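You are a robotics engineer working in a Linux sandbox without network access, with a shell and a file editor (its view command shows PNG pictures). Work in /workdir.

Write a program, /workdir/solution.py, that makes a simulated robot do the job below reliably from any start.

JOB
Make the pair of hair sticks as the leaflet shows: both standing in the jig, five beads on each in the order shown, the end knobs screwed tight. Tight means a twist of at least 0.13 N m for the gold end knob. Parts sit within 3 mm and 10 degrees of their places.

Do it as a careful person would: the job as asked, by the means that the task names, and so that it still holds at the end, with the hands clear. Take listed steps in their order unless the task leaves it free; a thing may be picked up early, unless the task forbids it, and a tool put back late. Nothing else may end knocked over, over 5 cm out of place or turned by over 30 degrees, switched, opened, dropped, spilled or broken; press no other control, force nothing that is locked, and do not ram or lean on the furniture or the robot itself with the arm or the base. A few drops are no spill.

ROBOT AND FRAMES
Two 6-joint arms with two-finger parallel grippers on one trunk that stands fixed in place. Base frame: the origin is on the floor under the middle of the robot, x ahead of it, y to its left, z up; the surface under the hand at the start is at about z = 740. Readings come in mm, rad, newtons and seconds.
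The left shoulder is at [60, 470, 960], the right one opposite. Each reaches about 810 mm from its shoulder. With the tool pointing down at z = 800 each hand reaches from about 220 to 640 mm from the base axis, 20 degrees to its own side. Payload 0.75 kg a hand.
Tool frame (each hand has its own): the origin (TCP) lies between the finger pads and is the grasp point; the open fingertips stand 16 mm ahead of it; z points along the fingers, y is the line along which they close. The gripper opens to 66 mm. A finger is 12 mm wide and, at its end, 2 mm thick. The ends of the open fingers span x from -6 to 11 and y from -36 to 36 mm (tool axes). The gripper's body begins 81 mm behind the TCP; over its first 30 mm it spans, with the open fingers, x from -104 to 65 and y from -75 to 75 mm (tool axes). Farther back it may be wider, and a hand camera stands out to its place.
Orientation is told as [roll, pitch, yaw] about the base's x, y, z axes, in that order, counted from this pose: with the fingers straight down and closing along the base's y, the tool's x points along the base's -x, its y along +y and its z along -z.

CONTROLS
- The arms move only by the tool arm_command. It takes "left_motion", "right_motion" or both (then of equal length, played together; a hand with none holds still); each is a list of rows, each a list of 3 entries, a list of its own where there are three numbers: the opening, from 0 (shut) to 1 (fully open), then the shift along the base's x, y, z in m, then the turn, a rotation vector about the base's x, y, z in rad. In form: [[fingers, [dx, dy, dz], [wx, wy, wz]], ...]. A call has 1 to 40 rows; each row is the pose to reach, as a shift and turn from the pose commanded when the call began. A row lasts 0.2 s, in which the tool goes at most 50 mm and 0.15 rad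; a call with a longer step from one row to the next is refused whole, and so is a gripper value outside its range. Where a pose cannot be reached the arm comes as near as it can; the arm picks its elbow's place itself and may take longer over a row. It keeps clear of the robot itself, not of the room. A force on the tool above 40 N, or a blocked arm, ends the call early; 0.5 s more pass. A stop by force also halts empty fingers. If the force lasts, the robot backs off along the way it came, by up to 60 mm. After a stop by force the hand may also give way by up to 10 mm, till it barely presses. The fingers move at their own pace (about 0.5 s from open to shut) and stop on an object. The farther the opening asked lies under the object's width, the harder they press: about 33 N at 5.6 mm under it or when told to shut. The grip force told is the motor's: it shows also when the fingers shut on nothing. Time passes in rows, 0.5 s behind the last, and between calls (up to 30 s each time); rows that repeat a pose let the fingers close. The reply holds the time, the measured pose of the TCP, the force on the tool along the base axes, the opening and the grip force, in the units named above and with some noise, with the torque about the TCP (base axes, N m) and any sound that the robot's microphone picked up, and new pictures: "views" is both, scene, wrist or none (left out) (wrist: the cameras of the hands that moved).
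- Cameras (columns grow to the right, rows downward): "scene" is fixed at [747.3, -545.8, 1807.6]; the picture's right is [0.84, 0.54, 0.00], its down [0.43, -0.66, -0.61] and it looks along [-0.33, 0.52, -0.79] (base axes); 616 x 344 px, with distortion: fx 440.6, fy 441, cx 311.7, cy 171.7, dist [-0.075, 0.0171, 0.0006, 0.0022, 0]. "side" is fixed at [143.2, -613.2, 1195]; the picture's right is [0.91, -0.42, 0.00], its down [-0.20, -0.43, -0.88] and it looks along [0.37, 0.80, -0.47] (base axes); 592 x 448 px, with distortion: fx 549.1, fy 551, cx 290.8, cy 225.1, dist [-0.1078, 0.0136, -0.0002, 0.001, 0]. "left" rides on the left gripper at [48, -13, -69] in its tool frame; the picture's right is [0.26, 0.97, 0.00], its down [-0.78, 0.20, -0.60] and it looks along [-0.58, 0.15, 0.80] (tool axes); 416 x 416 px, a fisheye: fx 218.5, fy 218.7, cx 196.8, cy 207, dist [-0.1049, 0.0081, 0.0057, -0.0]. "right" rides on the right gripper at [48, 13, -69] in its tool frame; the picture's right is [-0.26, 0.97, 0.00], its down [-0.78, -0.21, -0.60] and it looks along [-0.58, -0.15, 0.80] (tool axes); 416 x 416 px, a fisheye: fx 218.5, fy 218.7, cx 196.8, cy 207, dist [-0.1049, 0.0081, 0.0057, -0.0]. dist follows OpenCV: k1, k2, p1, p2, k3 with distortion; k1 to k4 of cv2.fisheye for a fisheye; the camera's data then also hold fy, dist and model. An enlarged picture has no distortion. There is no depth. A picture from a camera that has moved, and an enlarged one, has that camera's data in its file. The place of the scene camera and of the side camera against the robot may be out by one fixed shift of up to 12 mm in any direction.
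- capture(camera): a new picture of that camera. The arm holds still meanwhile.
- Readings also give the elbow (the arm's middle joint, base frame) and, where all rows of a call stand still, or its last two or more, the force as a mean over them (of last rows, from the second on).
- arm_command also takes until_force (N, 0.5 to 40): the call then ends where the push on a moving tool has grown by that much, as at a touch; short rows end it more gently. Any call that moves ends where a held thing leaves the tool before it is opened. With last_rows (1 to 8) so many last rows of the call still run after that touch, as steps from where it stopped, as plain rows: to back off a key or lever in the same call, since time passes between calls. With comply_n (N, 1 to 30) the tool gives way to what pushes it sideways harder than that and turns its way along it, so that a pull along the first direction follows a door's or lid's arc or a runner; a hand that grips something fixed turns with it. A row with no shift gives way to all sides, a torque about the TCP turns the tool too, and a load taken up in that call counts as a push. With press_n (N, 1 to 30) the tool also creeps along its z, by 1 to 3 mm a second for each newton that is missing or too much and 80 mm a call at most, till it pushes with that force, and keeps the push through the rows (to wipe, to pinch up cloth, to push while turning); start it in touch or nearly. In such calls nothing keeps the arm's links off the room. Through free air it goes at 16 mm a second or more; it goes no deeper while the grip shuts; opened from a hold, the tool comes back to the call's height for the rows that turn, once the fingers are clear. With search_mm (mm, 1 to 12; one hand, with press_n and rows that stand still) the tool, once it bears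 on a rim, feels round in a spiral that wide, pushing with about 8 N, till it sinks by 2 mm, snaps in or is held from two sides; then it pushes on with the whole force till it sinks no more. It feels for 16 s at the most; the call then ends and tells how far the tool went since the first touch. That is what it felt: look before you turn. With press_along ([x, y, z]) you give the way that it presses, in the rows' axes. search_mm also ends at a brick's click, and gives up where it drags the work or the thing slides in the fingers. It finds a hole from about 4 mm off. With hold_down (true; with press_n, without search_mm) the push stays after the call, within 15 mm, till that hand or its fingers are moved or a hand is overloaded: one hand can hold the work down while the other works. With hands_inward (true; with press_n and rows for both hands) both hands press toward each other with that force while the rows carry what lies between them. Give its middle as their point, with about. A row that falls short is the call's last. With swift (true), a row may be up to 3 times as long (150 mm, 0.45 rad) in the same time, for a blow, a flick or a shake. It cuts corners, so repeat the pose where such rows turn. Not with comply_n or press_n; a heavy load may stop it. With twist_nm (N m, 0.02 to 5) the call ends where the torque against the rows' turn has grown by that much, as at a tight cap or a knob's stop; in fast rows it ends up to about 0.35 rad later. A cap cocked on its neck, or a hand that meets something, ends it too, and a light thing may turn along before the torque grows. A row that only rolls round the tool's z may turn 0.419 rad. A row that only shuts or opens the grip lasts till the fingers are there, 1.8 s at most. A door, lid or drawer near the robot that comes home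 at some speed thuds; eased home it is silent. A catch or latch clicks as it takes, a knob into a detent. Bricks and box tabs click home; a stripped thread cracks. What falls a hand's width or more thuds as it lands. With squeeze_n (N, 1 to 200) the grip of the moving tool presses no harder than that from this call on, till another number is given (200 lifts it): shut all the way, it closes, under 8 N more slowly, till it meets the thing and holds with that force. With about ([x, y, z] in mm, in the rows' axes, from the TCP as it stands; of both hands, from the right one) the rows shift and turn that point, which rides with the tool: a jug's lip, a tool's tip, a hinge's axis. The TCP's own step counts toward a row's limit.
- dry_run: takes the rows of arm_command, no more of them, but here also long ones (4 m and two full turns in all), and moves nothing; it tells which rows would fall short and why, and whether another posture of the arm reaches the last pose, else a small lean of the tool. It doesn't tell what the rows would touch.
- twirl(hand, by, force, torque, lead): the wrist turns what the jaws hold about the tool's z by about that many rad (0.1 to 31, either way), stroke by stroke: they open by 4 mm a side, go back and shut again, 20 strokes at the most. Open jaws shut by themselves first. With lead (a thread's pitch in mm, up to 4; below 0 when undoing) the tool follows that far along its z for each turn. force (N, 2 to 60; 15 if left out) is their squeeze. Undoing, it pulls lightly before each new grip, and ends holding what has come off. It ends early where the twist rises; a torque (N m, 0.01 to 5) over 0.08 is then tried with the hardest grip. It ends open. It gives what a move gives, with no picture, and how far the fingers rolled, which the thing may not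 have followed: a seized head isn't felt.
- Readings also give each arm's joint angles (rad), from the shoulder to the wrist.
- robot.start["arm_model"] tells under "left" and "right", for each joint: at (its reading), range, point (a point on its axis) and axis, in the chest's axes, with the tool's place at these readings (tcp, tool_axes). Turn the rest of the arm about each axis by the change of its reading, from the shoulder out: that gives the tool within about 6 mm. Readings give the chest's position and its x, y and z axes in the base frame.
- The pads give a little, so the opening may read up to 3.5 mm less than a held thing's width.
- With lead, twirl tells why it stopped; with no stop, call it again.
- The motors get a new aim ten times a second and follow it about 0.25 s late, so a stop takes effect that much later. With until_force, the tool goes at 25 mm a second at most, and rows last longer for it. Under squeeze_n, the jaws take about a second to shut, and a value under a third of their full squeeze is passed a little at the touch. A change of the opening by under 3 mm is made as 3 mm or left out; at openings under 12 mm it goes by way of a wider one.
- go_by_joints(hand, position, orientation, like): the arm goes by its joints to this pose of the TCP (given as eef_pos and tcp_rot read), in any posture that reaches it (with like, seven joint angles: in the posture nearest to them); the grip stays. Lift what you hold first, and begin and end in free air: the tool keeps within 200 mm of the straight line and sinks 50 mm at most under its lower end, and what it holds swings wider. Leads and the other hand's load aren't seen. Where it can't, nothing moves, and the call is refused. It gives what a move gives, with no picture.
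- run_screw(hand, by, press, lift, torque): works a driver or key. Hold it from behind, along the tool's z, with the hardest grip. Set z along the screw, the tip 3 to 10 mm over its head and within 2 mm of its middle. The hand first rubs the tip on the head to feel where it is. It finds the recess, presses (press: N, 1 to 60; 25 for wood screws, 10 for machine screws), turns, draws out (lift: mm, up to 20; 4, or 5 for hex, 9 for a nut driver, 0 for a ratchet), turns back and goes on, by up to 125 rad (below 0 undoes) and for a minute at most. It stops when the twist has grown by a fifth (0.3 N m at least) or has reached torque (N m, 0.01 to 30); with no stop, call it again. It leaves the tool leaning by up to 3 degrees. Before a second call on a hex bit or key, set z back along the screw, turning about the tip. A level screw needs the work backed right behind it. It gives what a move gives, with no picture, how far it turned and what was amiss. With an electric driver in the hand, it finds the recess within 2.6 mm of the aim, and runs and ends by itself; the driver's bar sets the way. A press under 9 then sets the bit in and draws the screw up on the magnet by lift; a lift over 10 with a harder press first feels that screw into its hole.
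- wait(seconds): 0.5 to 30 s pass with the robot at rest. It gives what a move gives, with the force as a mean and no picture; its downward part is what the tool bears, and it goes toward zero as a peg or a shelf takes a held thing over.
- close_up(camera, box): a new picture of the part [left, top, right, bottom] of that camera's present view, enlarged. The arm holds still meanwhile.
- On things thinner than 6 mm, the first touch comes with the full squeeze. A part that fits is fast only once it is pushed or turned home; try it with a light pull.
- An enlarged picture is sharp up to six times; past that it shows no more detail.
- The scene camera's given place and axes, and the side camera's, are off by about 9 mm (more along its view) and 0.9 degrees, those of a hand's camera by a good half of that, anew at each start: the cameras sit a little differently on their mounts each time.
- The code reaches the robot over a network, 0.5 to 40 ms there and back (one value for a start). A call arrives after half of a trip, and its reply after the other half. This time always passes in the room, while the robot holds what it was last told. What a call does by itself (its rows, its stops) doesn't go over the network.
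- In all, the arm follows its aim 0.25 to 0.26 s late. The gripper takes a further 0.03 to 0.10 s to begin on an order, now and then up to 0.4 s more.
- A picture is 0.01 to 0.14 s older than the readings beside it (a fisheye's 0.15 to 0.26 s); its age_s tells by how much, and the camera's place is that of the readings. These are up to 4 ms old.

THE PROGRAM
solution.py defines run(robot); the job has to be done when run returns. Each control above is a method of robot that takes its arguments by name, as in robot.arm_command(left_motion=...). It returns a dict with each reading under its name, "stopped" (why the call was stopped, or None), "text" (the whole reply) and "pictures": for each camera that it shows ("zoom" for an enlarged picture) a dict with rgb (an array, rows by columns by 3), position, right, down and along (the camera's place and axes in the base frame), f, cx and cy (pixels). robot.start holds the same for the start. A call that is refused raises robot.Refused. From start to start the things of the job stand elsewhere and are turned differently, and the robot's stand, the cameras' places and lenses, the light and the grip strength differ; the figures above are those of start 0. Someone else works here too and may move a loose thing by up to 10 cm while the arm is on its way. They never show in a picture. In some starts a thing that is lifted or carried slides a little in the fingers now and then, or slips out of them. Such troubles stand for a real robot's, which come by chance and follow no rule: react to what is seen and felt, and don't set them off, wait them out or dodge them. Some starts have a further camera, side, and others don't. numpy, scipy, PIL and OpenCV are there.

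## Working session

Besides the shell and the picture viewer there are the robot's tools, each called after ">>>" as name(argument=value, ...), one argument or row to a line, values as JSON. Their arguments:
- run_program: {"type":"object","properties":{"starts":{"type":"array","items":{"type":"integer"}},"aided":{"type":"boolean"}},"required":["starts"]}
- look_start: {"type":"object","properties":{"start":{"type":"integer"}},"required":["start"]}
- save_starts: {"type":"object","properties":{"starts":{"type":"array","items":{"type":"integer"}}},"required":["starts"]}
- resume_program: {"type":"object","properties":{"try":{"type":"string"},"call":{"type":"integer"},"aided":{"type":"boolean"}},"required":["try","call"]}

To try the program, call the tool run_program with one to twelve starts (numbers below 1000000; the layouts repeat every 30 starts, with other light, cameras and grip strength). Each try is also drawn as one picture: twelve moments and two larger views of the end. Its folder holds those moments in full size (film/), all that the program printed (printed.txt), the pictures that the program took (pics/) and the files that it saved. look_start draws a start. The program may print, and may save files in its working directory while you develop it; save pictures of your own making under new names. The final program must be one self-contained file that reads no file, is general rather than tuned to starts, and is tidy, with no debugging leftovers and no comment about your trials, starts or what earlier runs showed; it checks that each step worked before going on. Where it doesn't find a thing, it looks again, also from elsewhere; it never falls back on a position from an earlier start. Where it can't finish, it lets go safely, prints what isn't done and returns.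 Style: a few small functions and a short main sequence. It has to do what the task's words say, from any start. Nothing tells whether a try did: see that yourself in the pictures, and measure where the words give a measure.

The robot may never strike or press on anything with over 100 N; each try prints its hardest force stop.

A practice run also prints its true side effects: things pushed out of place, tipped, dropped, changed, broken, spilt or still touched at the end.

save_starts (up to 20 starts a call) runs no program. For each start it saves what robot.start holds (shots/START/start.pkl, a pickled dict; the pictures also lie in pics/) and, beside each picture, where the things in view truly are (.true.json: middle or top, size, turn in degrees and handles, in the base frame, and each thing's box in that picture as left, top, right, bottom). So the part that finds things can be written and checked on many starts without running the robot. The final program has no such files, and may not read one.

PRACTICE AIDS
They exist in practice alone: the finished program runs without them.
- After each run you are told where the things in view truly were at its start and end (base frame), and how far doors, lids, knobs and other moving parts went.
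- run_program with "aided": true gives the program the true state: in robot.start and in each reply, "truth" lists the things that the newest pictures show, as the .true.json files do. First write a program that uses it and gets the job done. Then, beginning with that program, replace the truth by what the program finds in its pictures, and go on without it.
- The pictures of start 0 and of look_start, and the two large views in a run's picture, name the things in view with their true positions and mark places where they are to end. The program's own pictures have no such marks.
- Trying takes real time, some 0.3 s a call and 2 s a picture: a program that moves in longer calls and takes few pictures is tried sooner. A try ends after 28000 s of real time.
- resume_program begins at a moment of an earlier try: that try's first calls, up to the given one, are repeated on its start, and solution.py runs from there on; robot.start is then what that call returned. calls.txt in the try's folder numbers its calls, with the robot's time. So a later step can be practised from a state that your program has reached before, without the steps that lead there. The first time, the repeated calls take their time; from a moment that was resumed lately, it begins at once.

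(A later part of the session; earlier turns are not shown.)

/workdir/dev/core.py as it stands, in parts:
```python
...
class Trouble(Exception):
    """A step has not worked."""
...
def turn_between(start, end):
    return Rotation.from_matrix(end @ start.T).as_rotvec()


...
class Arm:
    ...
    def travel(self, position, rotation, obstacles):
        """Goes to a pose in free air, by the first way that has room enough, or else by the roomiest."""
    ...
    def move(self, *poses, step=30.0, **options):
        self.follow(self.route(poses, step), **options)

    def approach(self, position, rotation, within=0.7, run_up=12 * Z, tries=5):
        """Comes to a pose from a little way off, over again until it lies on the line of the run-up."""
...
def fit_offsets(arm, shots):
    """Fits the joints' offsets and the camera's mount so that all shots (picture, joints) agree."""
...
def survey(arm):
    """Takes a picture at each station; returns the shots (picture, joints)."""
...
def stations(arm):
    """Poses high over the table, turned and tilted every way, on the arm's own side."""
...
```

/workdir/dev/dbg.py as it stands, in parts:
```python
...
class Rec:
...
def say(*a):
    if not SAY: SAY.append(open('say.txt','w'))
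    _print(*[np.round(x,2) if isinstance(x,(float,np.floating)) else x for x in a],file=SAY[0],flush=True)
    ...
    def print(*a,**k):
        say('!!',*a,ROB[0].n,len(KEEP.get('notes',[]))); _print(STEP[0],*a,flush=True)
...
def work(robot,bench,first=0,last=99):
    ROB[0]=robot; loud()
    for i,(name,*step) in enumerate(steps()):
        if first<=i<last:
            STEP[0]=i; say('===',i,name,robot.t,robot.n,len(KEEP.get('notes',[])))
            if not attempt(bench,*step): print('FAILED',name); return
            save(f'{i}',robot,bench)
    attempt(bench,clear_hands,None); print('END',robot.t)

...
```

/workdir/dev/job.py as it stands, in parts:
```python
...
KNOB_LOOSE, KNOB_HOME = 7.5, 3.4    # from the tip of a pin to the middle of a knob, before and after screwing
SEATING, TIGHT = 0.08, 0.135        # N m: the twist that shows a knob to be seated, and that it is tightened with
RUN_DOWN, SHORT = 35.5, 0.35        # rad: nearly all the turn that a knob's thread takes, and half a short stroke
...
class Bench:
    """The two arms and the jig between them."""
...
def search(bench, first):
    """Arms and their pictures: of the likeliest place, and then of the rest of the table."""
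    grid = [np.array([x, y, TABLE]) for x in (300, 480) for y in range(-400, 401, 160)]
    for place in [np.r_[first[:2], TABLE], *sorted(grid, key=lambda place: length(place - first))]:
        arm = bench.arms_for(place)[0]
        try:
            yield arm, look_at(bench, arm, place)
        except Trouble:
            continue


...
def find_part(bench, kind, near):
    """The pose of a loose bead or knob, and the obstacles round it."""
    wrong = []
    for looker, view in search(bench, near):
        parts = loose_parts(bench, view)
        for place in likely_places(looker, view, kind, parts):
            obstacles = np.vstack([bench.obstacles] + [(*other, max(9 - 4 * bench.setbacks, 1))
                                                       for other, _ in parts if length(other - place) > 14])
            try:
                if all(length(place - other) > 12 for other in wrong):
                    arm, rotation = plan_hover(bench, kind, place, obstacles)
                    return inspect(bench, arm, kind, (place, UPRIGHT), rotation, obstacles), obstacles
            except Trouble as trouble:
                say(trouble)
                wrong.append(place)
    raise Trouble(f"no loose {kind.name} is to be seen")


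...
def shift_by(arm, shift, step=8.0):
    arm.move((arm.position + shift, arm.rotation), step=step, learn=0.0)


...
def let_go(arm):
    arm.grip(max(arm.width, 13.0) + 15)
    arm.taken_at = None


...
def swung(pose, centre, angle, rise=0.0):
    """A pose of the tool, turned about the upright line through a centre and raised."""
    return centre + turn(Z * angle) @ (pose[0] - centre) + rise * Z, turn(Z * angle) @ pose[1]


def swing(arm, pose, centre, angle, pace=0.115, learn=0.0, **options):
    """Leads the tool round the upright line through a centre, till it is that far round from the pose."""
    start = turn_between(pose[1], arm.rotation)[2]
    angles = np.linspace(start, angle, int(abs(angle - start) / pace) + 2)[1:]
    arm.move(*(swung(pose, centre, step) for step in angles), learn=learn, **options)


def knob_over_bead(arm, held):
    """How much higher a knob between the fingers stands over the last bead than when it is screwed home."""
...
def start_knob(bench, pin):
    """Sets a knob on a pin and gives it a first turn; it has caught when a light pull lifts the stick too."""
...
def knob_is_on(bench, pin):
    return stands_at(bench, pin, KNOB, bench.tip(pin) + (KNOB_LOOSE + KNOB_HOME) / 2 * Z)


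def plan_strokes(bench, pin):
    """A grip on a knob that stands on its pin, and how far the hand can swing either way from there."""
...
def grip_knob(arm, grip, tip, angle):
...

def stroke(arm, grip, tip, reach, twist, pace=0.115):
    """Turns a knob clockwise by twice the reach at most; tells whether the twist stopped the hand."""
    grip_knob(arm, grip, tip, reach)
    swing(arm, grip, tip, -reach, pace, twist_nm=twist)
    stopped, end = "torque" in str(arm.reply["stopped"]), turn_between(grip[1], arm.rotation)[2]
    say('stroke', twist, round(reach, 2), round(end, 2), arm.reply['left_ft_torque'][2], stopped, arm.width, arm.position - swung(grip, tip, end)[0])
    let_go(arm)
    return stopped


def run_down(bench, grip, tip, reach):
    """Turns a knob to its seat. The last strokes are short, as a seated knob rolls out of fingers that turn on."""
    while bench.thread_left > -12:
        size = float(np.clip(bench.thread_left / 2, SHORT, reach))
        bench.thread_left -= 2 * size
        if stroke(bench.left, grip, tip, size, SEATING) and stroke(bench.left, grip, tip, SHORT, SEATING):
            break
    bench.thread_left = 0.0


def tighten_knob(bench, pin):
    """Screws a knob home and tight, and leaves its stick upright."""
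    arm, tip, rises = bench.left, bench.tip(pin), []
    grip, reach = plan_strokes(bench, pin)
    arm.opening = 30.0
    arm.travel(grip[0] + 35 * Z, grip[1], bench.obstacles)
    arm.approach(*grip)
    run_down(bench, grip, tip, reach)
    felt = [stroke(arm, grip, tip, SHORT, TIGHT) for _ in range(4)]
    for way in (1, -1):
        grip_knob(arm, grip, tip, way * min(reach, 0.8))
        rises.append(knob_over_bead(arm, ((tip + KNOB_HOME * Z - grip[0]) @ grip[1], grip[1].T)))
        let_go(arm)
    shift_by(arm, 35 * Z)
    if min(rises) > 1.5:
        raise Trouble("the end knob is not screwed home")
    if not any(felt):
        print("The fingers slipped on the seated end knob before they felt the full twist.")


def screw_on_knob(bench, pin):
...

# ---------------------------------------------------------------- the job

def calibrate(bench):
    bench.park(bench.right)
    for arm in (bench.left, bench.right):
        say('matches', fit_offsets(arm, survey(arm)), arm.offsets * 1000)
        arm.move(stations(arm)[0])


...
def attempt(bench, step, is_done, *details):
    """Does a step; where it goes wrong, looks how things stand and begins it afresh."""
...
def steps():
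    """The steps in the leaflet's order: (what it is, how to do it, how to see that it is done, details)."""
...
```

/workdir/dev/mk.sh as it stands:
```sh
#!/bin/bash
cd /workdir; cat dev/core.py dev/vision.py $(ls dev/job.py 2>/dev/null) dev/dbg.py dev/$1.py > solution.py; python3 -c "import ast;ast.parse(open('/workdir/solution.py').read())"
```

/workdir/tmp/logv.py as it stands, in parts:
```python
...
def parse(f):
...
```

```bash
cd /workdir; grep -h matches runs/060_*/say.txt runs/044_*/say.txt | awk '{print $2}' | sort -n | tr '\n' ' '; echo; python3 - <<'E'
import re
p='dev/job.py'; s=open(p).read()
old=s[s.index("def stroke(arm, grip"):s.index("# ---------------------------------------------------------------- the job")]
new='''def stroke(arm, grip, tip, reach, twist, pace=0.115):
    """Turns a knob clockwise by twice the reach at most; returns the twist that the hand has met."""
    grip_knob(arm, grip, tip, reach)
    swing(arm, grip, tip, -reach, pace, twist_nm=twist)
    stopped, at_end = "torque" in str(arm.reply["stopped"]), arm.reply[arm.side + "_ft_torque"][2]
    say('stroke', twist, round(reach, 2), round(turn_between(grip[1], arm.rotation)[2], 2), at_end, stopped, arm.width, arm.position - swung(grip, tip, turn_between(grip[1], arm.rotation)[2])[0])
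    let_go(arm)
    return stopped, at_end


def run_down(bench, grip, tip, reach):
    """Turns a knob to its seat. The last strokes are short, as a seated knob rolls out of fingers that turn on."""
    while bench.thread_left > -12:
        size = float(np.clip(bench.thread_left / 2, SHORT, reach))
        bench.thread_left -= 2 * size
        if all(stroke(bench.left, grip, tip, part, SEATING)[0] for part in (size, SHORT)):
            break
    bench.thread_left = 0.0


def pull_tight(arm, grip, tip):
    """Slow, small strokes till the full twist has shown in four, as friction blurs a single reading; counts those."""
    felt = 0
    for _ in range(12):
        stopped, twist = stroke(arm, grip, tip, 0.2, 1.3 * TIGHT, pace=0.04)
        felt += stopped or twist >= TIGHT
        if felt == 4:
            break
    return felt


def tighten_knob(bench, pin):
    """Screws a knob home and tight, and leaves its stick upright."""
    arm, tip, rises = bench.left, bench.tip(pin), []
    grip, reach = plan_strokes(bench, pin)
    arm.opening = 30.0
    arm.travel(grip[0] + 35 * Z, grip[1], bench.obstacles)
    arm.approach(*grip)
    run_down(bench, grip, tip, reach)
    felt = pull_tight(arm, grip, tip)
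    for way in (1, -1):
        grip_knob(arm, grip, tip, way * min(reach, 0.8))
        rises.append(knob_over_bead(arm, ((tip + KNOB_HOME * Z - grip[0]) @ grip[1], grip[1].T)))
        let_go(arm)
    shift_by(arm, 35 * Z)
    if min(rises) > 1.5:
        raise Trouble("the end knob is not screwed home")
    if not felt:
        print("The end knob is seated, but the fingers slipped on it before they felt the full twist.")


def screw_on_knob(bench, pin):
    if bench.thread_left is None or not knob_is_on(bench, pin):
        start_knob(bench, pin)
    tighten_knob(bench, pin)
    bench.thread_left = None


'''
s=s.replace(old,new)
s=s.replace('"""Turns a knob clockwise by twice the reach at most; returns the twist that the hand has met."""','"""Turns a knob clockwise by twice the reach at most; tells whether the twist stopped it, and the twist at the end."""')
s=s.replace("""        say('matches', fit_offsets(arm, survey(arm)), arm.offsets * 1000)
        arm.move(stations(arm)[0])
""","""        matches = fit_offsets(arm, survey(arm))
        say('matches', matches, arm.offsets * 1000)
        arm.move(stations(arm)[0])
        if matches < 60:
            raise Trouble(f"the {arm.side} camera sees too little to calibrate its arm")
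""")
open(p,'w').write(s)
E
```

```text
1690 1791 2044 2409 2419 2883 2905 2921 2947 3003 3050 3124 3281 3300 3311 3342 3357 3606 3610 3777 3991 4006 4010 4098 4280 4555 4573 4647 4804 4888 4907 4993 5037 5128 5259 5323 5344 5439 5467 5513 5584 5650 5766 5921 6186 6399 7108 7510 
```

```bash
cd /workdir; sed -i 's/if matches < 60:/if matches < 300:/' dev/job.py; cat >> dev/job.py <<'E'


def run(robot):
    bench, to_do = Bench(robot), list(steps())
    while to_do and attempt(bench, *to_do[0][1:]):
        to_do.pop(0)
    if not attempt(bench, clear_hands, None):
        print("Not done: clearing the hands.")
    for name, *_ in to_do:
        print(f"Not done: {name}.")
E
python3 - <<'E'
p='/workdir/dev/dbg.py'; s=open(p).read()
s=s.replace("print('FAILED',name); return","print('FAILED',name); break")
open(p,'w').write(s)
E
cat > dev/final.py <<'E'
import re,ast
head='''"""Makes the pair of hair sticks: stands both in the jig, threads five beads on each and screws on the end knobs.

The arms' readings are first calibrated against the hand cameras. Every thing is then found and measured in
pictures, every step is checked by sight or feel, and a step that has not worked is begun afresh.
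"""
'''
s=''.join(open(f'/workdir/dev/{n}.py').read() for n in ('core','vision','job'))
s=s.replace("except Trouble as trouble:\n                say(trouble)\n","except Trouble:\n")
s='\n'.join(l for l in s.split('\n') if not re.match(r'\s*(say|note|oops)\(',l))
s=head+s
ast.parse(s)
assert not re.search(r'\b(say|note|oops)\(',s)
open('/workdir/tmp/final.py','w').write(s)
print(len(s.split('\n')),'lines; longest',max(map(len,s.split('\n'))))
E
python3 dev/final.py; python3 -m pyflakes tmp/final.py 2>&1 | head; dev/mk.sh w
```

```text
1616 lines; longest 132
python3.13: No module named pyflakes
```

>>> run_program(
  starts=[175,170,179,174,167,164,153,155,163,156,159,171],
)

```text
start 175: the program ran to its end; ended at 3437 s after 1485 calls; force stops 0; side effects: none; picture: runs/064_start175/film.png
truly, at the start (base frame, mm): brown hair stick middle [438.0, 302.0, 764.0], turned 0.0 degrees; gold spacer bead middle [444.0, -195.0, 748.0], turned -96.0 degrees; pink barrel bead middle [404.0, -98.0, 751.0], turned -96.0 degrees; white pearl bead middle [489.0, -246.0, 752.0], turned -96.0 degrees; teal faceted bead middle [449.0, -149.0, 751.0], turned -96.0 degrees; purple drum bead middle [389.0, -235.0, 749.0], turned -96.0 degrees; brown hair stick middle [486.0, 302.0, 764.0], turned 0.0 degrees; gold spacer bead middle [504.0, -109.0, 748.0], turned -96.0 degrees; pink barrel bead middle [439.0, -241.0, 751.0], turned -96.0 degrees; white pearl bead middle [399.0, -144.0, 752.0], turned -96.0 degrees; teal faceted bead middle [394.0, -189.0, 751.0], turned -96.0 degrees; purple drum bead middle [499.0, -155.0, 749.0], turned -96.0 degrees; gold end knob middle [592.0, 324.0, 757.0], turned -90.0 degrees; gold end knob middle [596.0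, 274.0, 757.0], turned -100.0 degrees; orange barrel bead middle [454.0, -104.0, 751.0], turned -96.0 degrees; bead tray middle [446.0, -172.0, 744.0], turned -96.0 degrees
truly, at the end (base frame, mm): brown hair stick middle [522.0, 40.0, 841.0], turned 90.0 degrees; gold spacer bead middle [523.0, 120.0, 871.0], turned 162.0 degrees; pink barrel bead middle [521.0, 40.0, 883.0], turned -34.0 degrees; white pearl bead middle [524.0, 120.0, 898.0], turned -101.0 degrees; teal faceted bead middle [524.0, 120.0, 913.0], turned -112.0 degrees; purple drum bead middle [522.0, 40.0, 925.0], turned -47.0 degrees; brown hair stick middle [523.0, 120.0, 841.0], turned 90.0 degrees; gold spacer bead middle [521.0, 40.0, 871.0], turned -159.0 degrees; pink barrel bead middle [524.0, 120.0, 883.0], turned -76.0 degrees; white pearl bead middle [521.0, 40.0, 898.0], turned 165.0 degrees; teal faceted bead middle [521.0, 40.0, 913.0], turned 93.0 degrees; purple drum bead middle [524.0, 119.0, 925.0], turned -129.0 degrees; gold end knob middle [522.0, 40.0, 941.0], turned 154.0 degrees; gold end knob middle [524.0, 120.0, 941.0], turned -38.0 degrees; bead tray middle [446.0, -172.0, 744.0], turned -96.0 degrees; green faceted bead middle [494.0, -200.0, 751.0], turned -96.0 degrees
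5 Trying again: there is no room to move the gold spacer.
15 END 3436.6

start 170: the program ran to its end; ended at 2383 s after 973 calls; force stops 0; side effects: none; picture: runs/064_start170/film.png
truly, at the start (base frame, mm): brown hair stick middle [388.0, 402.0, 764.0], turned 0.0 degrees; gold spacer bead middle [424.0, -48.0, 748.0], turned -87.0 degrees; pink barrel bead middle [369.0, 41.0, 751.0], turned -87.0 degrees; white pearl bead middle [476.0, -91.0, 752.0], turned -87.0 degrees; teal faceted bead middle [421.0, -2.0, 751.0], turned -87.0 degrees; purple drum bead middle [376.0, -97.0, 749.0], turned -87.0 degrees; brown hair stick middle [436.0, 402.0, 764.0], turned 0.0 degrees; gold spacer bead middle [468.0, 47.0, 748.0], turned -87.0 degrees; pink barrel bead middle [426.0, -94.0, 751.0], turned -87.0 degrees; white pearl bead middle [371.0, -5.0, 752.0], turned -87.0 degrees; teal faceted bead middle [374.0, -51.0, 751.0], turned -87.0 degrees; purple drum bead middle [471.0, 1.0, 749.0], turned -87.0 degrees; gold end knob middle [548.0, 424.0, 757.0], turned -87.0 degrees; gold end knob middle [542.0, 367.0, 757.0], turned 139.0 degrees; orange barrel bead middle [419.0, 44.0, 751.0], turned -87.0 degrees; bead tray middle [422.0, -25.0, 744.0], turned -87.0 degrees
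truly, at the end (base frame, mm): brown hair stick middle [472.0, 220.0, 841.0], turned 90.0 degrees; gold spacer bead middle [473.0, 220.0, 871.0], turned -23.0 degrees; pink barrel bead middle [473.0, 220.0, 883.0], turned -59.0 degrees; white pearl bead middle [474.0, 140.0, 898.0], turned -68.0 degrees; teal faceted bead middle [474.0, 140.0, 913.0], turned -84.0 degrees; purple drum bead middle [474.0, 140.0, 925.0], turned -91.0 degrees; brown hair stick middle [473.0, 140.0, 841.0], turned 90.0 degrees; gold spacer bead middle [474.0, 140.0, 871.0], turned -163.0 degrees; pink barrel bead middle [474.0, 140.0, 883.0], turned -84.0 degrees; white pearl bead middle [473.0, 220.0, 898.0], turned -52.0 degrees; teal faceted bead middle [473.0, 220.0, 913.0], turned -54.0 degrees; purple drum bead middle [473.0, 220.0, 925.0], turned -53.0 degrees; gold end knob middle [474.0, 140.0, 941.0], turned 136.0 degrees; gold end knob middle [472.0, 220.0, 941.0], turned 163.0 degrees; bandana middle [490.0, -390.0, 744.0], its own corners [[292.0, -486.0, 740.0], [545.0, -406.0, 744.0], [695.0, -340.0, 741.0], [385.0, -471.0, 741.0]], 60% lying open; orange barrel bead middle [419.0, 44.0, 751.0], turned -87.0 degrees
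14 The end knob is seated, but the fingers slipped on it before they felt the full twist.
15 END 2383.0

start 179: the program ran to its end; ended at 2613 s after 1082 calls; force stops 0; side effects: none; picture: runs/064_start179/film.png
truly, at the start (base frame, mm): brown hair stick middle [288.0, 302.0, 764.0], turned 0.0 degrees; gold spacer bead middle [299.0, -155.0, 748.0], turned -118.0 degrees; pink barrel bead middle [298.0, -51.0, 751.0], turned -118.0 degrees; white pearl bead middle [321.0, -219.0, 752.0], turned -118.0 degrees; teal faceted bead middle [320.0, -115.0, 751.0], turned -118.0 degrees; purple drum bead middle [233.0, -172.0, 749.0], turned -118.0 degrees; brown hair stick middle [336.0, 302.0, 764.0], turned 0.0 degrees; gold spacer bead middle [386.0, -98.0, 748.0], turned -118.0 degrees; pink barrel bead middle [277.0, -196.0, 751.0], turned -118.0 degrees; white pearl bead middle [276.0, -91.0, 752.0], turned -118.0 degrees; teal faceted bead middle [255.0, -132.0, 751.0], turned -118.0 degrees; purple drum bead middle [365.0, -138.0, 749.0], turned -118.0 degrees; gold end knob middle [447.0, 318.0, 757.0], turned -87.0 degrees; gold end knob middle [442.0, 276.0, 757.0], turned -90.0 degrees; orange barrel bead middle [342.0, -74.0, 751.0], turned -118.0 degrees; bead tray middle [310.0, -135.0, 744.0], turned -118.0 degrees
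truly, at the end (base frame, mm): brown hair stick middle [372.0, 40.0, 841.0], turned 88.0 degrees; gold spacer bead middle [373.0, 40.0, 871.0], turned 80.0 degrees; pink barrel bead middle [373.0, 40.0, 883.0], turned -172.0 degrees; white pearl bead middle [372.0, 120.0, 898.0], turned -90.0 degrees; teal faceted bead middle [373.0, 40.0, 913.0], turned -122.0 degrees; purple drum bead middle [373.0, 40.0, 925.0], turned -33.0 degrees; brown hair stick middle [372.0, 120.0, 841.0], turned 90.0 degrees; gold spacer bead middle [371.0, 120.0, 871.0], turned -150.0 degrees; pink barrel bead middle [372.0, 120.0, 883.0], turned -30.0 degrees; white pearl bead middle [373.0, 40.0, 898.0], turned -123.0 degrees; teal faceted bead middle [372.0, 120.0, 913.0], turned -76.0 degrees; purple drum bead middle [373.0, 120.0, 925.0], turned -130.0 degrees; gold end knob middle [373.0, 40.0, 941.0], turned -70.0 degrees; gold end knob middle [372.0, 120.0, 941.0], turned -33.0 degrees; green faceted bead middle [343.0, -179.0, 751.0], turned -118.0 degrees; bandana middle [390.0, -490.0, 744.0], its own corners [[192.0, -586.0, 740.0], [445.0, -506.0, 744.0], [595.0, -440.0, 741.0], [286.0, -571.0, 741.0]], 60% lying open
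3 Trying again: the sights of the stick do not agree.
15 END 2613.2

start 174: the program ran to its end; ended at 2789 s after 1162 calls; force stops 0; side effects: none; picture: runs/064_start174/film.png
truly, at the start (base frame, mm): brown hair stick middle [288.0, 352.0, 764.0], turned 0.0 degrees; gold spacer bead middle [325.0, -155.0, 748.0], turned -71.0 degrees; pink barrel bead middle [249.0, -84.0, 751.0], turned -71.0 degrees; white pearl bead middle [387.0, -183.0, 752.0], turned -71.0 degrees; teal faceted bead middle [311.0, -111.0, 751.0], turned -71.0 degrees; purple drum bead middle [293.0, -214.0, 749.0], turned -71.0 degrees; brown hair stick middle [336.0, 352.0, 764.0], turned 0.0 degrees; gold spacer bead middle [344.0, -52.0, 748.0], turned -71.0 degrees; pink barrel bead middle [340.0, -199.0, 751.0], turned -71.0 degrees; white pearl bead middle [263.0, -127.0, 752.0], turned -71.0 degrees; teal faceted bead middle [278.0, -171.0, 751.0], turned -71.0 degrees; purple drum bead middle [358.0, -95.0, 749.0], turned -71.0 degrees; gold end knob middle [442.0, 374.0, 757.0], turned -90.0 degrees; gold end knob middle [441.0, 322.0, 757.0], turned -90.0 degrees; orange barrel bead middle [296.0, -68.0, 751.0], turned -71.0 degrees; leaflet middle [571.0, -31.0, 873.0], turned -84.0 degrees
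truly, at the end (base frame, mm): brown hair stick middle [372.0, 170.0, 841.0], turned 88.0 degrees; gold spacer bead middle [372.0, 90.0, 871.0], turned -85.0 degrees; pink barrel bead middle [371.0, 170.0, 883.0], turned -18.0 degrees; white pearl bead middle [371.0, 170.0, 898.0], turned -8.0 degrees; teal faceted bead middle [371.0, 170.0, 913.0], turned -94.0 degrees; purple drum bead middle [372.0, 170.0, 925.0], turned 108.0 degrees; brown hair stick middle [372.0, 90.0, 841.0], turned 87.0 degrees; gold spacer bead middle [371.0, 170.0, 871.0], turned -82.0 degrees; pink barrel bead middle [372.0, 90.0, 883.0], turned 136.0 degrees; white pearl bead middle [372.0, 90.0, 898.0], turned -33.0 degrees; teal faceted bead middle [372.0, 90.0, 913.0], turned -71.0 degrees; purple drum bead middle [372.0, 90.0, 925.0], turned -91.0 degrees; gold end knob middle [372.0, 90.0, 941.0], turned 127.0 degrees; gold end knob middle [372.0, 171.0, 941.0], turned -50.0 degrees; bandana middle [390.0, -440.0, 744.0], its own corners [[192.0, -536.0, 740.0], [445.0, -456.0, 744.0], [595.0, -390.0, 741.0], [285.0, -521.0, 741.0]], 60% lying open; green faceted bead middle [373.0, -140.0, 751.0], turned -71.0 degrees
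6 Trying again: the pink bead will not stand where the left hand can take it.
9 Trying again: the white bead will not stand where the left hand can take it.
15 The end knob is seated, but the fingers slipped on it before they felt the full twist.
15 END 2788.8

start 167: the program ran to its end; ended at 2801 s after 1194 calls; force stops 0; side effects: none; picture: runs/064_start167/film.png
truly, at the start (base frame, mm): brown hair stick middle [338.0, 302.0, 764.0], turned 0.0 degrees; gold spacer bead middle [350.0, -136.0, 748.0], turned -119.0 degrees; pink barrel bead middle [350.0, -31.0, 751.0], turned -119.0 degrees; white pearl bead middle [372.0, -200.0, 752.0], turned -119.0 degrees; teal faceted bead middle [372.0, -95.0, 751.0], turned -119.0 degrees; purple drum bead middle [284.0, -152.0, 749.0], turned -119.0 degrees; brown hair stick middle [386.0, 302.0, 764.0], turned 0.0 degrees; gold spacer bead middle [438.0, -79.0, 748.0], turned -119.0 degrees; pink barrel bead middle [328.0, -176.0, 751.0], turned -119.0 degrees; white pearl bead middle [328.0, -72.0, 752.0], turned -119.0 degrees; teal faceted bead middle [306.0, -112.0, 751.0], turned -119.0 degrees; purple drum bead middle [416.0, -119.0, 749.0], turned -119.0 degrees; gold end knob middle [491.0, 331.0, 757.0], turned -88.0 degrees; gold end knob middle [492.0, 276.0, 757.0], turned -90.0 degrees; orange barrel bead middle [394.0, -55.0, 751.0], turned -119.0 degrees; bead tray middle [361.0, -116.0, 744.0], turned -119.0 degrees
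truly, at the end (base frame, mm): brown hair stick middle [422.0, 40.0, 841.0], turned 87.0 degrees; gold spacer bead middle [422.0, 40.0, 871.0], turned -155.0 degrees; pink barrel bead middle [422.0, 40.0, 883.0], turned -155.0 degrees; white pearl bead middle [422.0, 120.0, 898.0], turned -127.0 degrees; teal faceted bead middle [423.0, 120.0, 913.0], turned 174.0 degrees; purple drum bead middle [422.0, 40.0, 925.0], turned -136.0 degrees; brown hair stick middle [422.0, 120.0, 841.0], turned 88.0 degrees; gold spacer bead middle [422.0, 120.0, 871.0], turned -169.0 degrees; pink barrel bead middle [422.0, 120.0, 883.0], turned -97.0 degrees; white pearl bead middle [422.0, 40.0, 898.0], turned -153.0 degrees; teal faceted bead middle [422.0, 40.0, 913.0], turned -153.0 degrees; purple drum bead middle [423.0, 120.0, 925.0], turned -151.0 degrees; gold end knob middle [422.0, 40.0, 941.0], turned 134.0 degrees; gold end knob middle [423.0, 120.0, 941.0], turned -51.0 degrees; green faceted bead middle [395.0, -162.0, 751.0], turned -118.0 degrees; bandana middle [440.0, -490.0, 744.0], its own corners [[242.0, -586.0, 740.0], [495.0, -506.0, 744.0], [645.0, -440.0, 741.0], [335.0, -571.0, 741.0]], 60% lying open
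15 END 2801.0

start 164: the program ran to its end; ended at 2307 s after 960 calls; force stops 0; side effects: none; picture: runs/064_start164/film.png
truly, at the start (base frame, mm): brown hair stick middle [338.0, 302.0, 764.0], turned 0.0 degrees; gold spacer bead middle [356.0, -140.0, 748.0], turned -66.0 degrees; pink barrel bead middle [272.0, -76.0, 751.0], turned -66.0 degrees; white pearl bead middle [420.0, -161.0, 752.0], turned -66.0 degrees; teal faceted bead middle [337.0, -98.0, 751.0], turned -66.0 degrees; purple drum bead middle [329.0, -202.0, 749.0], turned -66.0 degrees; brown hair stick middle [386.0, 302.0, 764.0], turned 0.0 degrees; gold spacer bead middle [363.0, -35.0, 748.0], turned -66.0 degrees; pink barrel bead middle [375.0, -181.0, 751.0], turned -66.0 degrees; white pearl bead middle [291.0, -118.0, 752.0], turned -66.0 degrees; teal faceted bead middle [310.0, -160.0, 751.0], turned -66.0 degrees; purple drum bead middle [382.0, -77.0, 749.0], turned -66.0 degrees; gold end knob middle [491.0, 320.0, 757.0], turned -84.0 degrees; gold end knob middle [492.0, 276.0, 757.0], turned -90.0 degrees; orange barrel bead middle [318.0, -56.0, 751.0], turned -66.0 degrees; green faceted bead middle [401.0, -119.0, 751.0], turned -66.0 degrees
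truly, at the end (base frame, mm): brown hair stick middle [422.0, 40.0, 841.0], turned 90.0 degrees; gold spacer bead middle [421.0, 40.0, 871.0], turned -80.0 degrees; pink barrel bead middle [421.0, 40.0, 883.0], turned -28.0 degrees; white pearl bead middle [421.0, 40.0, 898.0], turned -100.0 degrees; teal faceted bead middle [421.0, 40.0, 913.0], turned -100.0 degrees; purple drum bead middle [425.0, 120.0, 925.0], turned -83.0 degrees; brown hair stick middle [423.0, 120.0, 841.0], turned 90.0 degrees; gold spacer bead middle [423.0, 120.0, 871.0], turned -131.0 degrees; pink barrel bead middle [424.0, 120.0, 883.0], turned -52.0 degrees; white pearl bead middle [424.0, 120.0, 898.0], turned -71.0 degrees; teal faceted bead middle [424.0, 120.0, 913.0], turned -71.0 degrees; purple drum bead middle [421.0, 40.0, 925.0], turned -88.0 degrees; gold end knob middle [421.0, 40.0, 941.0], turned 160.0 degrees; gold end knob middle [424.0, 120.0, 941.0], turned -31.0 degrees; bandana middle [440.0, -490.0, 744.0], its own corners [[242.0, -586.0, 740.0], [495.0, -506.0, 744.0], [645.0, -440.0, 741.0], [335.0, -571.0, 741.0]], 60% lying open; bead tray middle [346.0, -119.0, 744.0], turned -66.0 degrees
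12 Trying again: the purple bead is not where it was thought to be.
15 END 2306.8

start 153: the program ran to its end; ended at 2758 s after 1157 calls; force stops 0; side effects: none; picture: runs/064_start153/film.png
truly, at the start (base frame, mm): brown hair stick middle [338.0, 302.0, 764.0], turned 0.0 degrees; gold spacer bead middle [381.0, -224.0, 748.0], turned -89.0 degrees; pink barrel bead middle [329.0, -133.0, 751.0], turned -89.0 degrees; white pearl bead middle [432.0, -269.0, 752.0], turned -89.0 degrees; teal faceted bead middle [380.0, -178.0, 751.0], turned -89.0 degrees; purple drum bead middle [332.0, -271.0, 749.0], turned -89.0 degrees; brown hair stick middle [386.0, 302.0, 764.0], turned 0.0 degrees; gold spacer bead middle [429.0, -131.0, 748.0], turned -89.0 degrees; pink barrel bead middle [382.0, -270.0, 751.0], turned -89.0 degrees; white pearl bead middle [330.0, -179.0, 752.0], turned -89.0 degrees; teal faceted bead middle [331.0, -225.0, 751.0], turned -89.0 degrees; purple drum bead middle [430.0, -177.0, 749.0], turned -89.0 degrees; gold end knob middle [496.0, 322.0, 757.0], turned -91.0 degrees; gold end knob middle [535.0, 241.0, 748.0], turned -22.0 degrees; orange barrel bead middle [379.0, -132.0, 751.0], turned -89.0 degrees; bead tray middle [380.0, -201.0, 744.0], turned -89.0 degrees
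truly, at the end (base frame, mm): brown hair stick middle [422.0, 40.0, 841.0], turned 89.0 degrees; gold spacer bead middle [423.0, 40.0, 871.0], turned -146.0 degrees; pink barrel bead middle [423.0, 40.0, 883.0], turned -133.0 degrees; white pearl bead middle [424.0, 120.0, 898.0], turned -88.0 degrees; teal faceted bead middle [423.0, 40.0, 913.0], turned -110.0 degrees; purple drum bead middle [423.0, 40.0, 925.0], turned -143.0 degrees; brown hair stick middle [423.0, 120.0, 841.0], turned 90.0 degrees; gold spacer bead middle [423.0, 121.0, 871.0], turned -150.0 degrees; pink barrel bead middle [424.0, 120.0, 883.0], turned -42.0 degrees; white pearl bead middle [423.0, 40.0, 898.0], turned -130.0 degrees; teal faceted bead middle [424.0, 120.0, 913.0], turned -124.0 degrees; purple drum bead middle [425.0, 120.0, 925.0], turned -92.0 degrees; gold end knob middle [424.0, 120.0, 941.0], turned 141.0 degrees; gold end knob middle [423.0, 40.0, 941.0], turned -75.0 degrees; green faceted bead middle [431.0, -223.0, 751.0], turned -89.0 degrees; bead tray middle [380.0, -201.0, 744.0], turned -89.0 degrees
15 END 2758.5

start 155: the program ran to its end; ended at 3172 s after 1359 calls; force stops 0; side effects: none; picture: runs/064_start155/film.png
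truly, at the start (base frame, mm): brown hair stick middle [388.0, 302.0, 764.0], turned 0.0 degrees; gold spacer bead middle [483.0, -215.0, 748.0], turned -88.0 degrees; pink barrel bead middle [429.0, -125.0, 751.0], turned -88.0 degrees; white pearl bead middle [534.0, -258.0, 752.0], turned -88.0 degrees; teal faceted bead middle [481.0, -169.0, 751.0], turned -88.0 degrees; purple drum bead middle [434.0, -262.0, 749.0], turned -88.0 degrees; brown hair stick middle [436.0, 302.0, 764.0], turned 0.0 degrees; gold spacer bead middle [529.0, -121.0, 748.0], turned -88.0 degrees; pink barrel bead middle [484.0, -260.0, 751.0], turned -88.0 degrees; white pearl bead middle [431.0, -171.0, 752.0], turned -88.0 degrees; teal faceted bead middle [433.0, -217.0, 751.0], turned -88.0 degrees; purple drum bead middle [531.0, -167.0, 749.0], turned -88.0 degrees; gold end knob middle [542.0, 324.0, 757.0], turned -90.0 degrees; gold end knob middle [534.0, 249.0, 755.0], turned 17.0 degrees; orange barrel bead middle [479.0, -123.0, 751.0], turned -88.0 degrees; bead tray middle [482.0, -192.0, 744.0], turned -88.0 degrees
truly, at the end (base frame, mm): brown hair stick middle [473.0, 120.0, 841.0], turned 90.0 degrees; gold spacer bead middle [474.0, 120.0, 871.0], turned 47.0 degrees; pink barrel bead middle [474.0, 41.0, 883.0], turned -128.0 degrees; white pearl bead middle [474.0, 41.0, 898.0], turned -133.0 degrees; teal faceted bead middle [474.0, 42.0, 913.0], turned -106.0 degrees; purple drum bead middle [473.0, 42.0, 925.0], turned -113.0 degrees; brown hair stick middle [473.0, 41.0, 841.0], turned 90.0 degrees; gold spacer bead middle [474.0, 41.0, 871.0], turned -56.0 degrees; pink barrel bead middle [473.0, 120.0, 883.0], turned -75.0 degrees; white pearl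 bead middle [473.0, 120.0, 898.0], turned -120.0 degrees; teal faceted bead middle [473.0, 120.0, 913.0], turned -109.0 degrees; purple drum bead middle [474.0, 120.0, 925.0], turned -94.0 degrees; gold end knob middle [474.0, 42.0, 941.0], turned 138.0 degrees; gold end knob middle [474.0, 121.0, 941.0], turned 2.0 degrees; bead tray middle [482.0, -191.0, 744.0], turned -88.0 degrees; bandana middle [490.0, -490.0, 744.0], its own corners [[292.0, -586.0, 740.0], [545.0, -506.0, 744.0], [695.0, -440.0, 741.0], [385.0, -571.0, 741.0]], 60% lying open
15 Trying again: the end knob is no longer where it was.
15 END 3172.0

start 163: the program ran to its end; ended at 2716 s after 1159 calls; force stops 0; side effects: none; picture: runs/064_start163/film.png
truly, at the start (base frame, mm): brown hair stick middle [338.0, 302.0, 764.0], turned 0.0 degrees; gold spacer bead middle [398.0, -214.0, 748.0], turned -81.0 degrees; pink barrel bead middle [334.0, -132.0, 751.0], turned -81.0 degrees; white pearl bead middle [455.0, -252.0, 752.0], turned -81.0 degrees; teal faceted bead middle [391.0, -169.0, 751.0], turned -81.0 degrees; purple drum bead middle [357.0, -268.0, 749.0], turned -81.0 degrees; brown hair stick middle [386.0, 302.0, 764.0], turned 0.0 degrees; gold spacer bead middle [433.0, -116.0, 748.0], turned -81.0 degrees; pink barrel bead middle [406.0, -260.0, 751.0], turned -81.0 degrees; white pearl bead middle [342.0, -177.0, 752.0], turned -81.0 degrees; teal faceted bead middle [349.0, -223.0, 751.0], turned -81.0 degrees; purple drum bead middle [440.0, -161.0, 749.0], turned -81.0 degrees; gold end knob middle [448.0, 373.0, 748.0], turned 140.0 degrees; gold end knob middle [493.0, 274.0, 757.0], turned -93.0 degrees; orange barrel bead middle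 [384.0, -124.0, 751.0], turned -81.0 degrees; bead tray middle [395.0, -192.0, 744.0], turned -81.0 degrees
truly, at the end (base frame, mm): brown hair stick middle [422.0, 40.0, 841.0], turned 88.0 degrees; gold spacer bead middle [422.0, 39.0, 871.0], turned -122.0 degrees; pink barrel bead middle [421.0, 120.0, 883.0], turned -81.0 degrees; white pearl bead middle [422.0, 39.0, 898.0], turned -157.0 degrees; teal faceted bead middle [423.0, 40.0, 913.0], turned -157.0 degrees; purple drum bead middle [422.0, 120.0, 925.0], turned -77.0 degrees; brown hair stick middle [422.0, 120.0, 841.0], turned 88.0 degrees; gold spacer bead middle [421.0, 120.0, 871.0], turned -133.0 degrees; pink barrel bead middle [422.0, 39.0, 883.0], turned -99.0 degrees; white pearl bead middle [421.0, 120.0, 898.0], turned -88.0 degrees; teal faceted bead middle [421.0, 120.0, 913.0], turned -102.0 degrees; purple drum bead middle [423.0, 40.0, 925.0], turned 164.0 degrees; gold end knob middle [422.0, 40.0, 941.0], turned 22.0 degrees; gold end knob middle [422.0, 120.0, 941.0], turned -35.0 degrees; bead tray middle [397.0, -192.0, 744.0], turned -81.0 degrees; green faceted bead middle [449.0, -207.0, 751.0], turned -81.0 degrees
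15 END 2715.6

start 156: the program ran to its end; ended at 2315 s after 954 calls; force stops 0; side effects: none; picture: runs/064_start156/film.png
truly, at the start (base frame, mm): brown hair stick middle [338.0, 402.0, 764.0], turned 0.0 degrees; gold spacer bead middle [399.0, -112.0, 748.0], turned -109.0 degrees; pink barrel bead middle [382.0, -9.0, 751.0], turned -109.0 degrees; white pearl bead middle [431.0, -172.0, 752.0], turned -109.0 degrees; teal faceted bead middle [414.0, -69.0, 751.0], turned -109.0 degrees; purple drum bead middle [336.0, -139.0, 749.0], turned -109.0 degrees; brown hair stick middle [386.0, 402.0, 764.0], turned 0.0 degrees; gold spacer bead middle [476.0, -42.0, 748.0], turned -109.0 degrees; pink barrel bead middle [383.0, -155.0, 751.0], turned -109.0 degrees; white pearl bead middle [367.0, -52.0, 752.0], turned -109.0 degrees; teal faceted bead middle [351.0, -96.0, 751.0], turned -109.0 degrees; purple drum bead middle [461.0, -85.0, 749.0], turned -109.0 degrees; gold end knob middle [492.0, 424.0, 757.0], turned -90.0 degrees; gold end knob middle [485.0, 382.0, 757.0], turned -85.0 degrees; orange barrel bead middle [429.0, -25.0, 751.0], turned -109.0 degrees; bead tray middle [406.0, -90.0, 744.0], turned -109.0 degrees
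truly, at the end (base frame, mm): brown hair stick middle [423.0, 220.0, 841.0], turned 89.0 degrees; gold spacer bead middle [422.0, 140.0, 871.0], turned 39.0 degrees; pink barrel bead middle [422.0, 140.0, 883.0], turned -122.0 degrees; white pearl bead middle [422.0, 140.0, 898.0], turned -71.0 degrees; teal faceted bead middle [424.0, 220.0, 913.0], turned -84.0 degrees; purple drum bead middle [423.0, 140.0, 925.0], turned -106.0 degrees; brown hair stick middle [422.0, 140.0, 841.0], turned 90.0 degrees; gold spacer bead middle [424.0, 220.0, 871.0], turned -128.0 degrees; pink barrel bead middle [424.0, 220.0, 883.0], turned -56.0 degrees; white pearl bead middle [424.0, 220.0, 898.0], turned -113.0 degrees; teal faceted bead middle [422.0, 140.0, 913.0], turned -100.0 degrees; purple drum bead middle [423.0, 220.0, 925.0], turned -127.0 degrees; gold end knob middle [422.0, 140.0, 941.0], turned 147.0 degrees; gold end knob middle [424.0, 220.0, 941.0], turned -67.0 degrees; bandana middle [440.0, -390.0, 744.0], its own corners [[242.0, -486.0, 740.0], [495.0, -406.0, 744.0], [645.0, -340.0, 741.0], [335.0, -471.0, 741.0]], 60% lying open; green faceted bead middle [447.0, -128.0, 751.0], turned -109.0 degrees
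15 END 2314.7

start 159: the program ran to its end; ended at 2186 s after 925 calls; force stops 0; side effects: none; picture: runs/064_start159/film.png
truly, at the start (base frame, mm): brown hair stick middle [288.0, 402.0, 764.0], turned 0.0 degrees; gold spacer bead middle [329.0, -94.0, 748.0], turned -113.0 degrees; pink barrel bead middle [319.0, 10.0, 751.0], turned -113.0 degrees; white pearl bead middle [358.0, -156.0, 752.0], turned -113.0 degrees; teal faceted bead middle [347.0, -51.0, 751.0], turned -113.0 degrees; purple drum bead middle [266.0, -117.0, 749.0], turned -113.0 degrees; brown hair stick middle [336.0, 402.0, 764.0], turned 0.0 degrees; gold spacer bead middle [411.0, -28.0, 748.0], turned -113.0 degrees; pink barrel bead middle [312.0, -136.0, 751.0], turned -113.0 degrees; white pearl bead middle [301.0, -32.0, 752.0], turned -113.0 degrees; teal faceted bead middle [283.0, -74.0, 751.0], turned -113.0 degrees; purple drum bead middle [393.0, -71.0, 749.0], turned -113.0 degrees; gold end knob middle [447.0, 426.0, 757.0], turned -85.0 degrees; gold end knob middle [432.0, 391.0, 757.0], turned -73.0 degrees; orange barrel bead middle [365.0, -9.0, 751.0], turned -113.0 degrees; bead tray middle [338.0, -73.0, 744.0], turned -113.0 degrees
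truly, at the end (base frame, mm): brown hair stick middle [372.0, 220.0, 841.0], turned 87.0 degrees; gold spacer bead middle [372.0, 140.0, 871.0], turned -62.0 degrees; pink barrel bead middle [372.0, 140.0, 883.0], turned -126.0 degrees; white pearl bead middle [372.0, 140.0, 898.0], turned 138.0 degrees; teal faceted bead middle [372.0, 220.0, 913.0], turned -82.0 degrees; purple drum bead middle [372.0, 220.0, 925.0], turned -66.0 degrees; brown hair stick middle [372.0, 140.0, 841.0], turned 86.0 degrees; gold spacer bead middle [372.0, 220.0, 871.0], turned -108.0 degrees; pink barrel bead middle [372.0, 220.0, 883.0], turned -124.0 degrees; white pearl bead middle [372.0, 220.0, 898.0], turned -92.0 degrees; teal faceted bead middle [372.0, 140.0, 913.0], turned -109.0 degrees; purple drum bead middle [372.0, 140.0, 925.0], turned -136.0 degrees; gold end knob middle [372.0, 140.0, 941.0], turned 144.0 degrees; gold end knob middle [373.0, 220.0, 941.0], turned -111.0 degrees; bandana middle [390.0, -390.0, 744.0], its own corners [[192.0, -486.0, 740.0], [445.0, -406.0, 744.0], [595.0, -340.0, 741.0], [285.0, -471.0, 741.0]], 60% lying open; green faceted bead middle [374.0, -112.0, 751.0], turned -113.0 degrees
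15 END 2186.1

start 171: the program ran to its end; ended at 2771 s after 1185 calls; force stops 0; side effects: none; picture: runs/064_start171/film.png
truly, at the start (base frame, mm): brown hair stick middle [338.0, 302.0, 764.0], turned 0.0 degrees; gold spacer bead middle [361.0, -193.0, 748.0], turned -107.0 degrees; pink barrel bead middle [340.0, -91.0, 751.0], turned -107.0 degrees; white pearl bead middle [396.0, -252.0, 752.0], turned -107.0 degrees; teal faceted bead middle [375.0, -149.0, 751.0], turned -107.0 degrees; purple drum bead middle [300.0, -223.0, 749.0], turned -107.0 degrees; brown hair stick middle [386.0, 302.0, 764.0], turned 0.0 degrees; gold spacer bead middle [436.0, -119.0, 748.0], turned -107.0 degrees; pink barrel bead middle [348.0, -237.0, 751.0], turned -107.0 degrees; white pearl bead middle [327.0, -135.0, 752.0], turned -107.0 degrees; teal faceted bead middle [313.0, -179.0, 751.0], turned -107.0 degrees; purple drum bead middle [422.0, -163.0, 749.0], turned -107.0 degrees; gold end knob middle [492.0, 324.0, 757.0], turned -90.0 degrees; gold end knob middle [491.0, 269.0, 757.0], turned -90.0 degrees; orange barrel bead middle [388.0, -105.0, 751.0], turned -107.0 degrees; bead tray middle [368.0, -171.0, 744.0], turned -107.0 degrees
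truly, at the end (base frame, mm): brown hair stick middle [422.0, 40.0, 841.0], turned 88.0 degrees; gold spacer bead middle [422.0, 40.0, 871.0], turned -157.0 degrees; pink barrel bead middle [423.0, 119.0, 883.0], turned -98.0 degrees; white pearl bead middle [424.0, 119.0, 898.0], turned -77.0 degrees; teal faceted bead middle [424.0, 119.0, 913.0], turned -94.0 degrees; purple drum bead middle [422.0, 40.0, 925.0], turned 179.0 degrees; brown hair stick middle [423.0, 119.0, 841.0], turned 90.0 degrees; gold spacer bead middle [423.0, 119.0, 871.0], turned 120.0 degrees; pink barrel bead middle [423.0, 40.0, 883.0], turned -110.0 degrees; white pearl bead middle [423.0, 40.0, 898.0], turned -147.0 degrees; teal faceted bead middle [423.0, 40.0, 913.0], turned -148.0 degrees; purple drum bead middle [424.0, 118.0, 925.0], turned -76.0 degrees; gold end knob middle [424.0, 118.0, 941.0], turned 143.0 degrees; gold end knob middle [423.0, 40.0, 941.0], turned -53.0 degrees; green faceted bead middle [409.0, -207.0, 751.0], turned -107.0 degrees; bead tray middle [368.0, -171.0, 744.0], turned -107.0 degrees
15 END 2771.4
```

```bash
cd /workdir; cp dev/job.py dev/job_064.py; python3 - <<'E'
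import glob,re
for f in sorted(glob.glob('runs/064_*/say.txt')):
    cur=None; out={}
    for l in open(f):
        if l.startswith('==='): cur=int(l.split()[1])
        if l.startswith('stroke'):
            w=l.split()
            out.setdefault(cur,[]).append((float(w[1]),float(w[2]),float(w[3]),float(w[4]),w[5]=='True',float(w[6])))
    for k,v in out.items():
        free=[x[3] for x in v if x[0]<0.1 and x[1]>0.4]
        short=[x for x in v if x[0]<0.1 and x[1]<=0.4]
        t=[x for x in v if x[0]>0.1]
        fm=lambda x:'%d%s%s'%(round(x[3]*100),'S' if x[4] else '','x' if x[5]<13.5 else '')
        print(f[14:17],k,'w%.1f'%max(x[5] for x in t),'free %.2f'%(sum(free)/max(1,len(free))),'short',len(short),' '.join(map(fm,short[-4:])),'| tight',' '.join(map(fm,t)))
E
grep -h "left_grasp_force" runs/064_start170/log.txt | tail -40 | tr '\n' ' ' | cut -c1-600
```

```text
153 14 w14.8 free 0.00 short 4 -1 5 6S -2S | tight 12 16 12 13 12 16S 14 12 16
153 15 w14.8 free -0.02 short 6 17 18 1S 1S | tight 15 13 9 8 14 10 15 6 13 7 10 12
155 14 w14.8 free -0.01 short 5 4 6 7S 6S | tight 4 8 12 12 7 18 13 5 9 16 15 19
155 15 w14.8 free 0.02 short 5 -1 17 5S 8S | tight 17 19 9S 15
156 14 w14.7 free -0.04 short 4 0 -1 12S 3S | tight 17 10 13 11 12 10 22 14 15
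156 15 w14.7 free 0.03 short 4 1 -2 11S 3S | tight 17S 17 21 21
159 14 w14.9 free 0.01 short 4 5 1 6S 2S | tight 18 18 18 19
159 15 w14.6 free -0.01 short 5 1 18 7S 5S | tight 17 22 20 18
163 14 w14.7 free 0.02 short 5 2 4 0S -1S | tight 21 17 17 17
163 15 w14.9 free 0.01 short 4 -2 -1 4S 0S | tight 13 18 13 16 16 20
164 14 w14.7 free 0.01 short 5 1 7 -3S 2S | tight 12 10 10 6 10 10 4 11 19 13 12 18
164 15 w15.0 free 0.00 short 5 3 8 4S 10S | tight 12 15 19 15 17
167 14 w15.0 free 0.01 short 7 -1S 19 0S -4S | tight 11 17 10 13 19 16 9 19
167 15 w14.7 free 0.01 short 5 1 19 1S 4S | tight 11 12 10 15 16 13 8 12 10 9 11 12
170 14 w14.6 free -0.01 short 4 0 5 -1S -2S | tight 11 11 10 9 10 8 7 12 10 9 8 6
170 15 w15.0 free 0.03 short 4 7 2 4S 5S | tight 12 14 10 19 12 14 18
171 14 w14.8 free 0.00 short 5 5 0 2S 5S | tight 13 17 13 14 10 11 16 13 13 17
171 15 w14.8 free 0.00 short 4 4 2 4S -2S | tight 14 16 13 15 10 16
174 14 w14.8 free -0.00 short 4 4 6 1S 2S | tight 13 10 15 15 10 15 14
174 15 w14.8 free 0.02 short 4 1 5 5S 1S | tight 11 10 9 12 11 10 11 12 11 10 12 10
175 14 w15.0 free 0.07 short 7 7 20 -3S 2S | tight 16 22 9 12 11 5 14 17
175 15 w14.6 free 0.03 short 8 14 13 7S 2S | tight 9 10 7 15 7 14 15 9 16
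179 14 w14.8 free 0.01 short 5 2 12 3S 4S | tight 6 12 4 13 12 7 6 11 12 14 5 4
179 15 w15.0 free -0.01 short 4 3 1 5S 0S | tight 10 15 21 15 10 6 15
left_grasp_force: 0.0 left_grasp_force: 0.1 left_grasp_force: 0.0 left_grasp_force: 0.1 left_grasp_force: 33.1 left_grasp_force: 33.2 left_grasp_force: 0.2 left_grasp_force: 0.1 left_grasp_force: 33.0 left_grasp_force: 33.0 left_grasp_force: 0.1 left_grasp_force: 0.1 left_grasp_force: 32.9 left_grasp_force: 33.0 left_grasp_force: 0.0 left_grasp_force: 0.1 left_grasp_force: 32.8 left_grasp_force: 32.7 left_grasp_force: 0.1 left_grasp_force: 0.0 left_grasp_force: 33.5 left_grasp_force: 32.9 left_grasp_force: 0.0 left_grasp_force: 0.0 left_grasp_force: 33.4 left_grasp_force: 33.3 left_grasp_force
```

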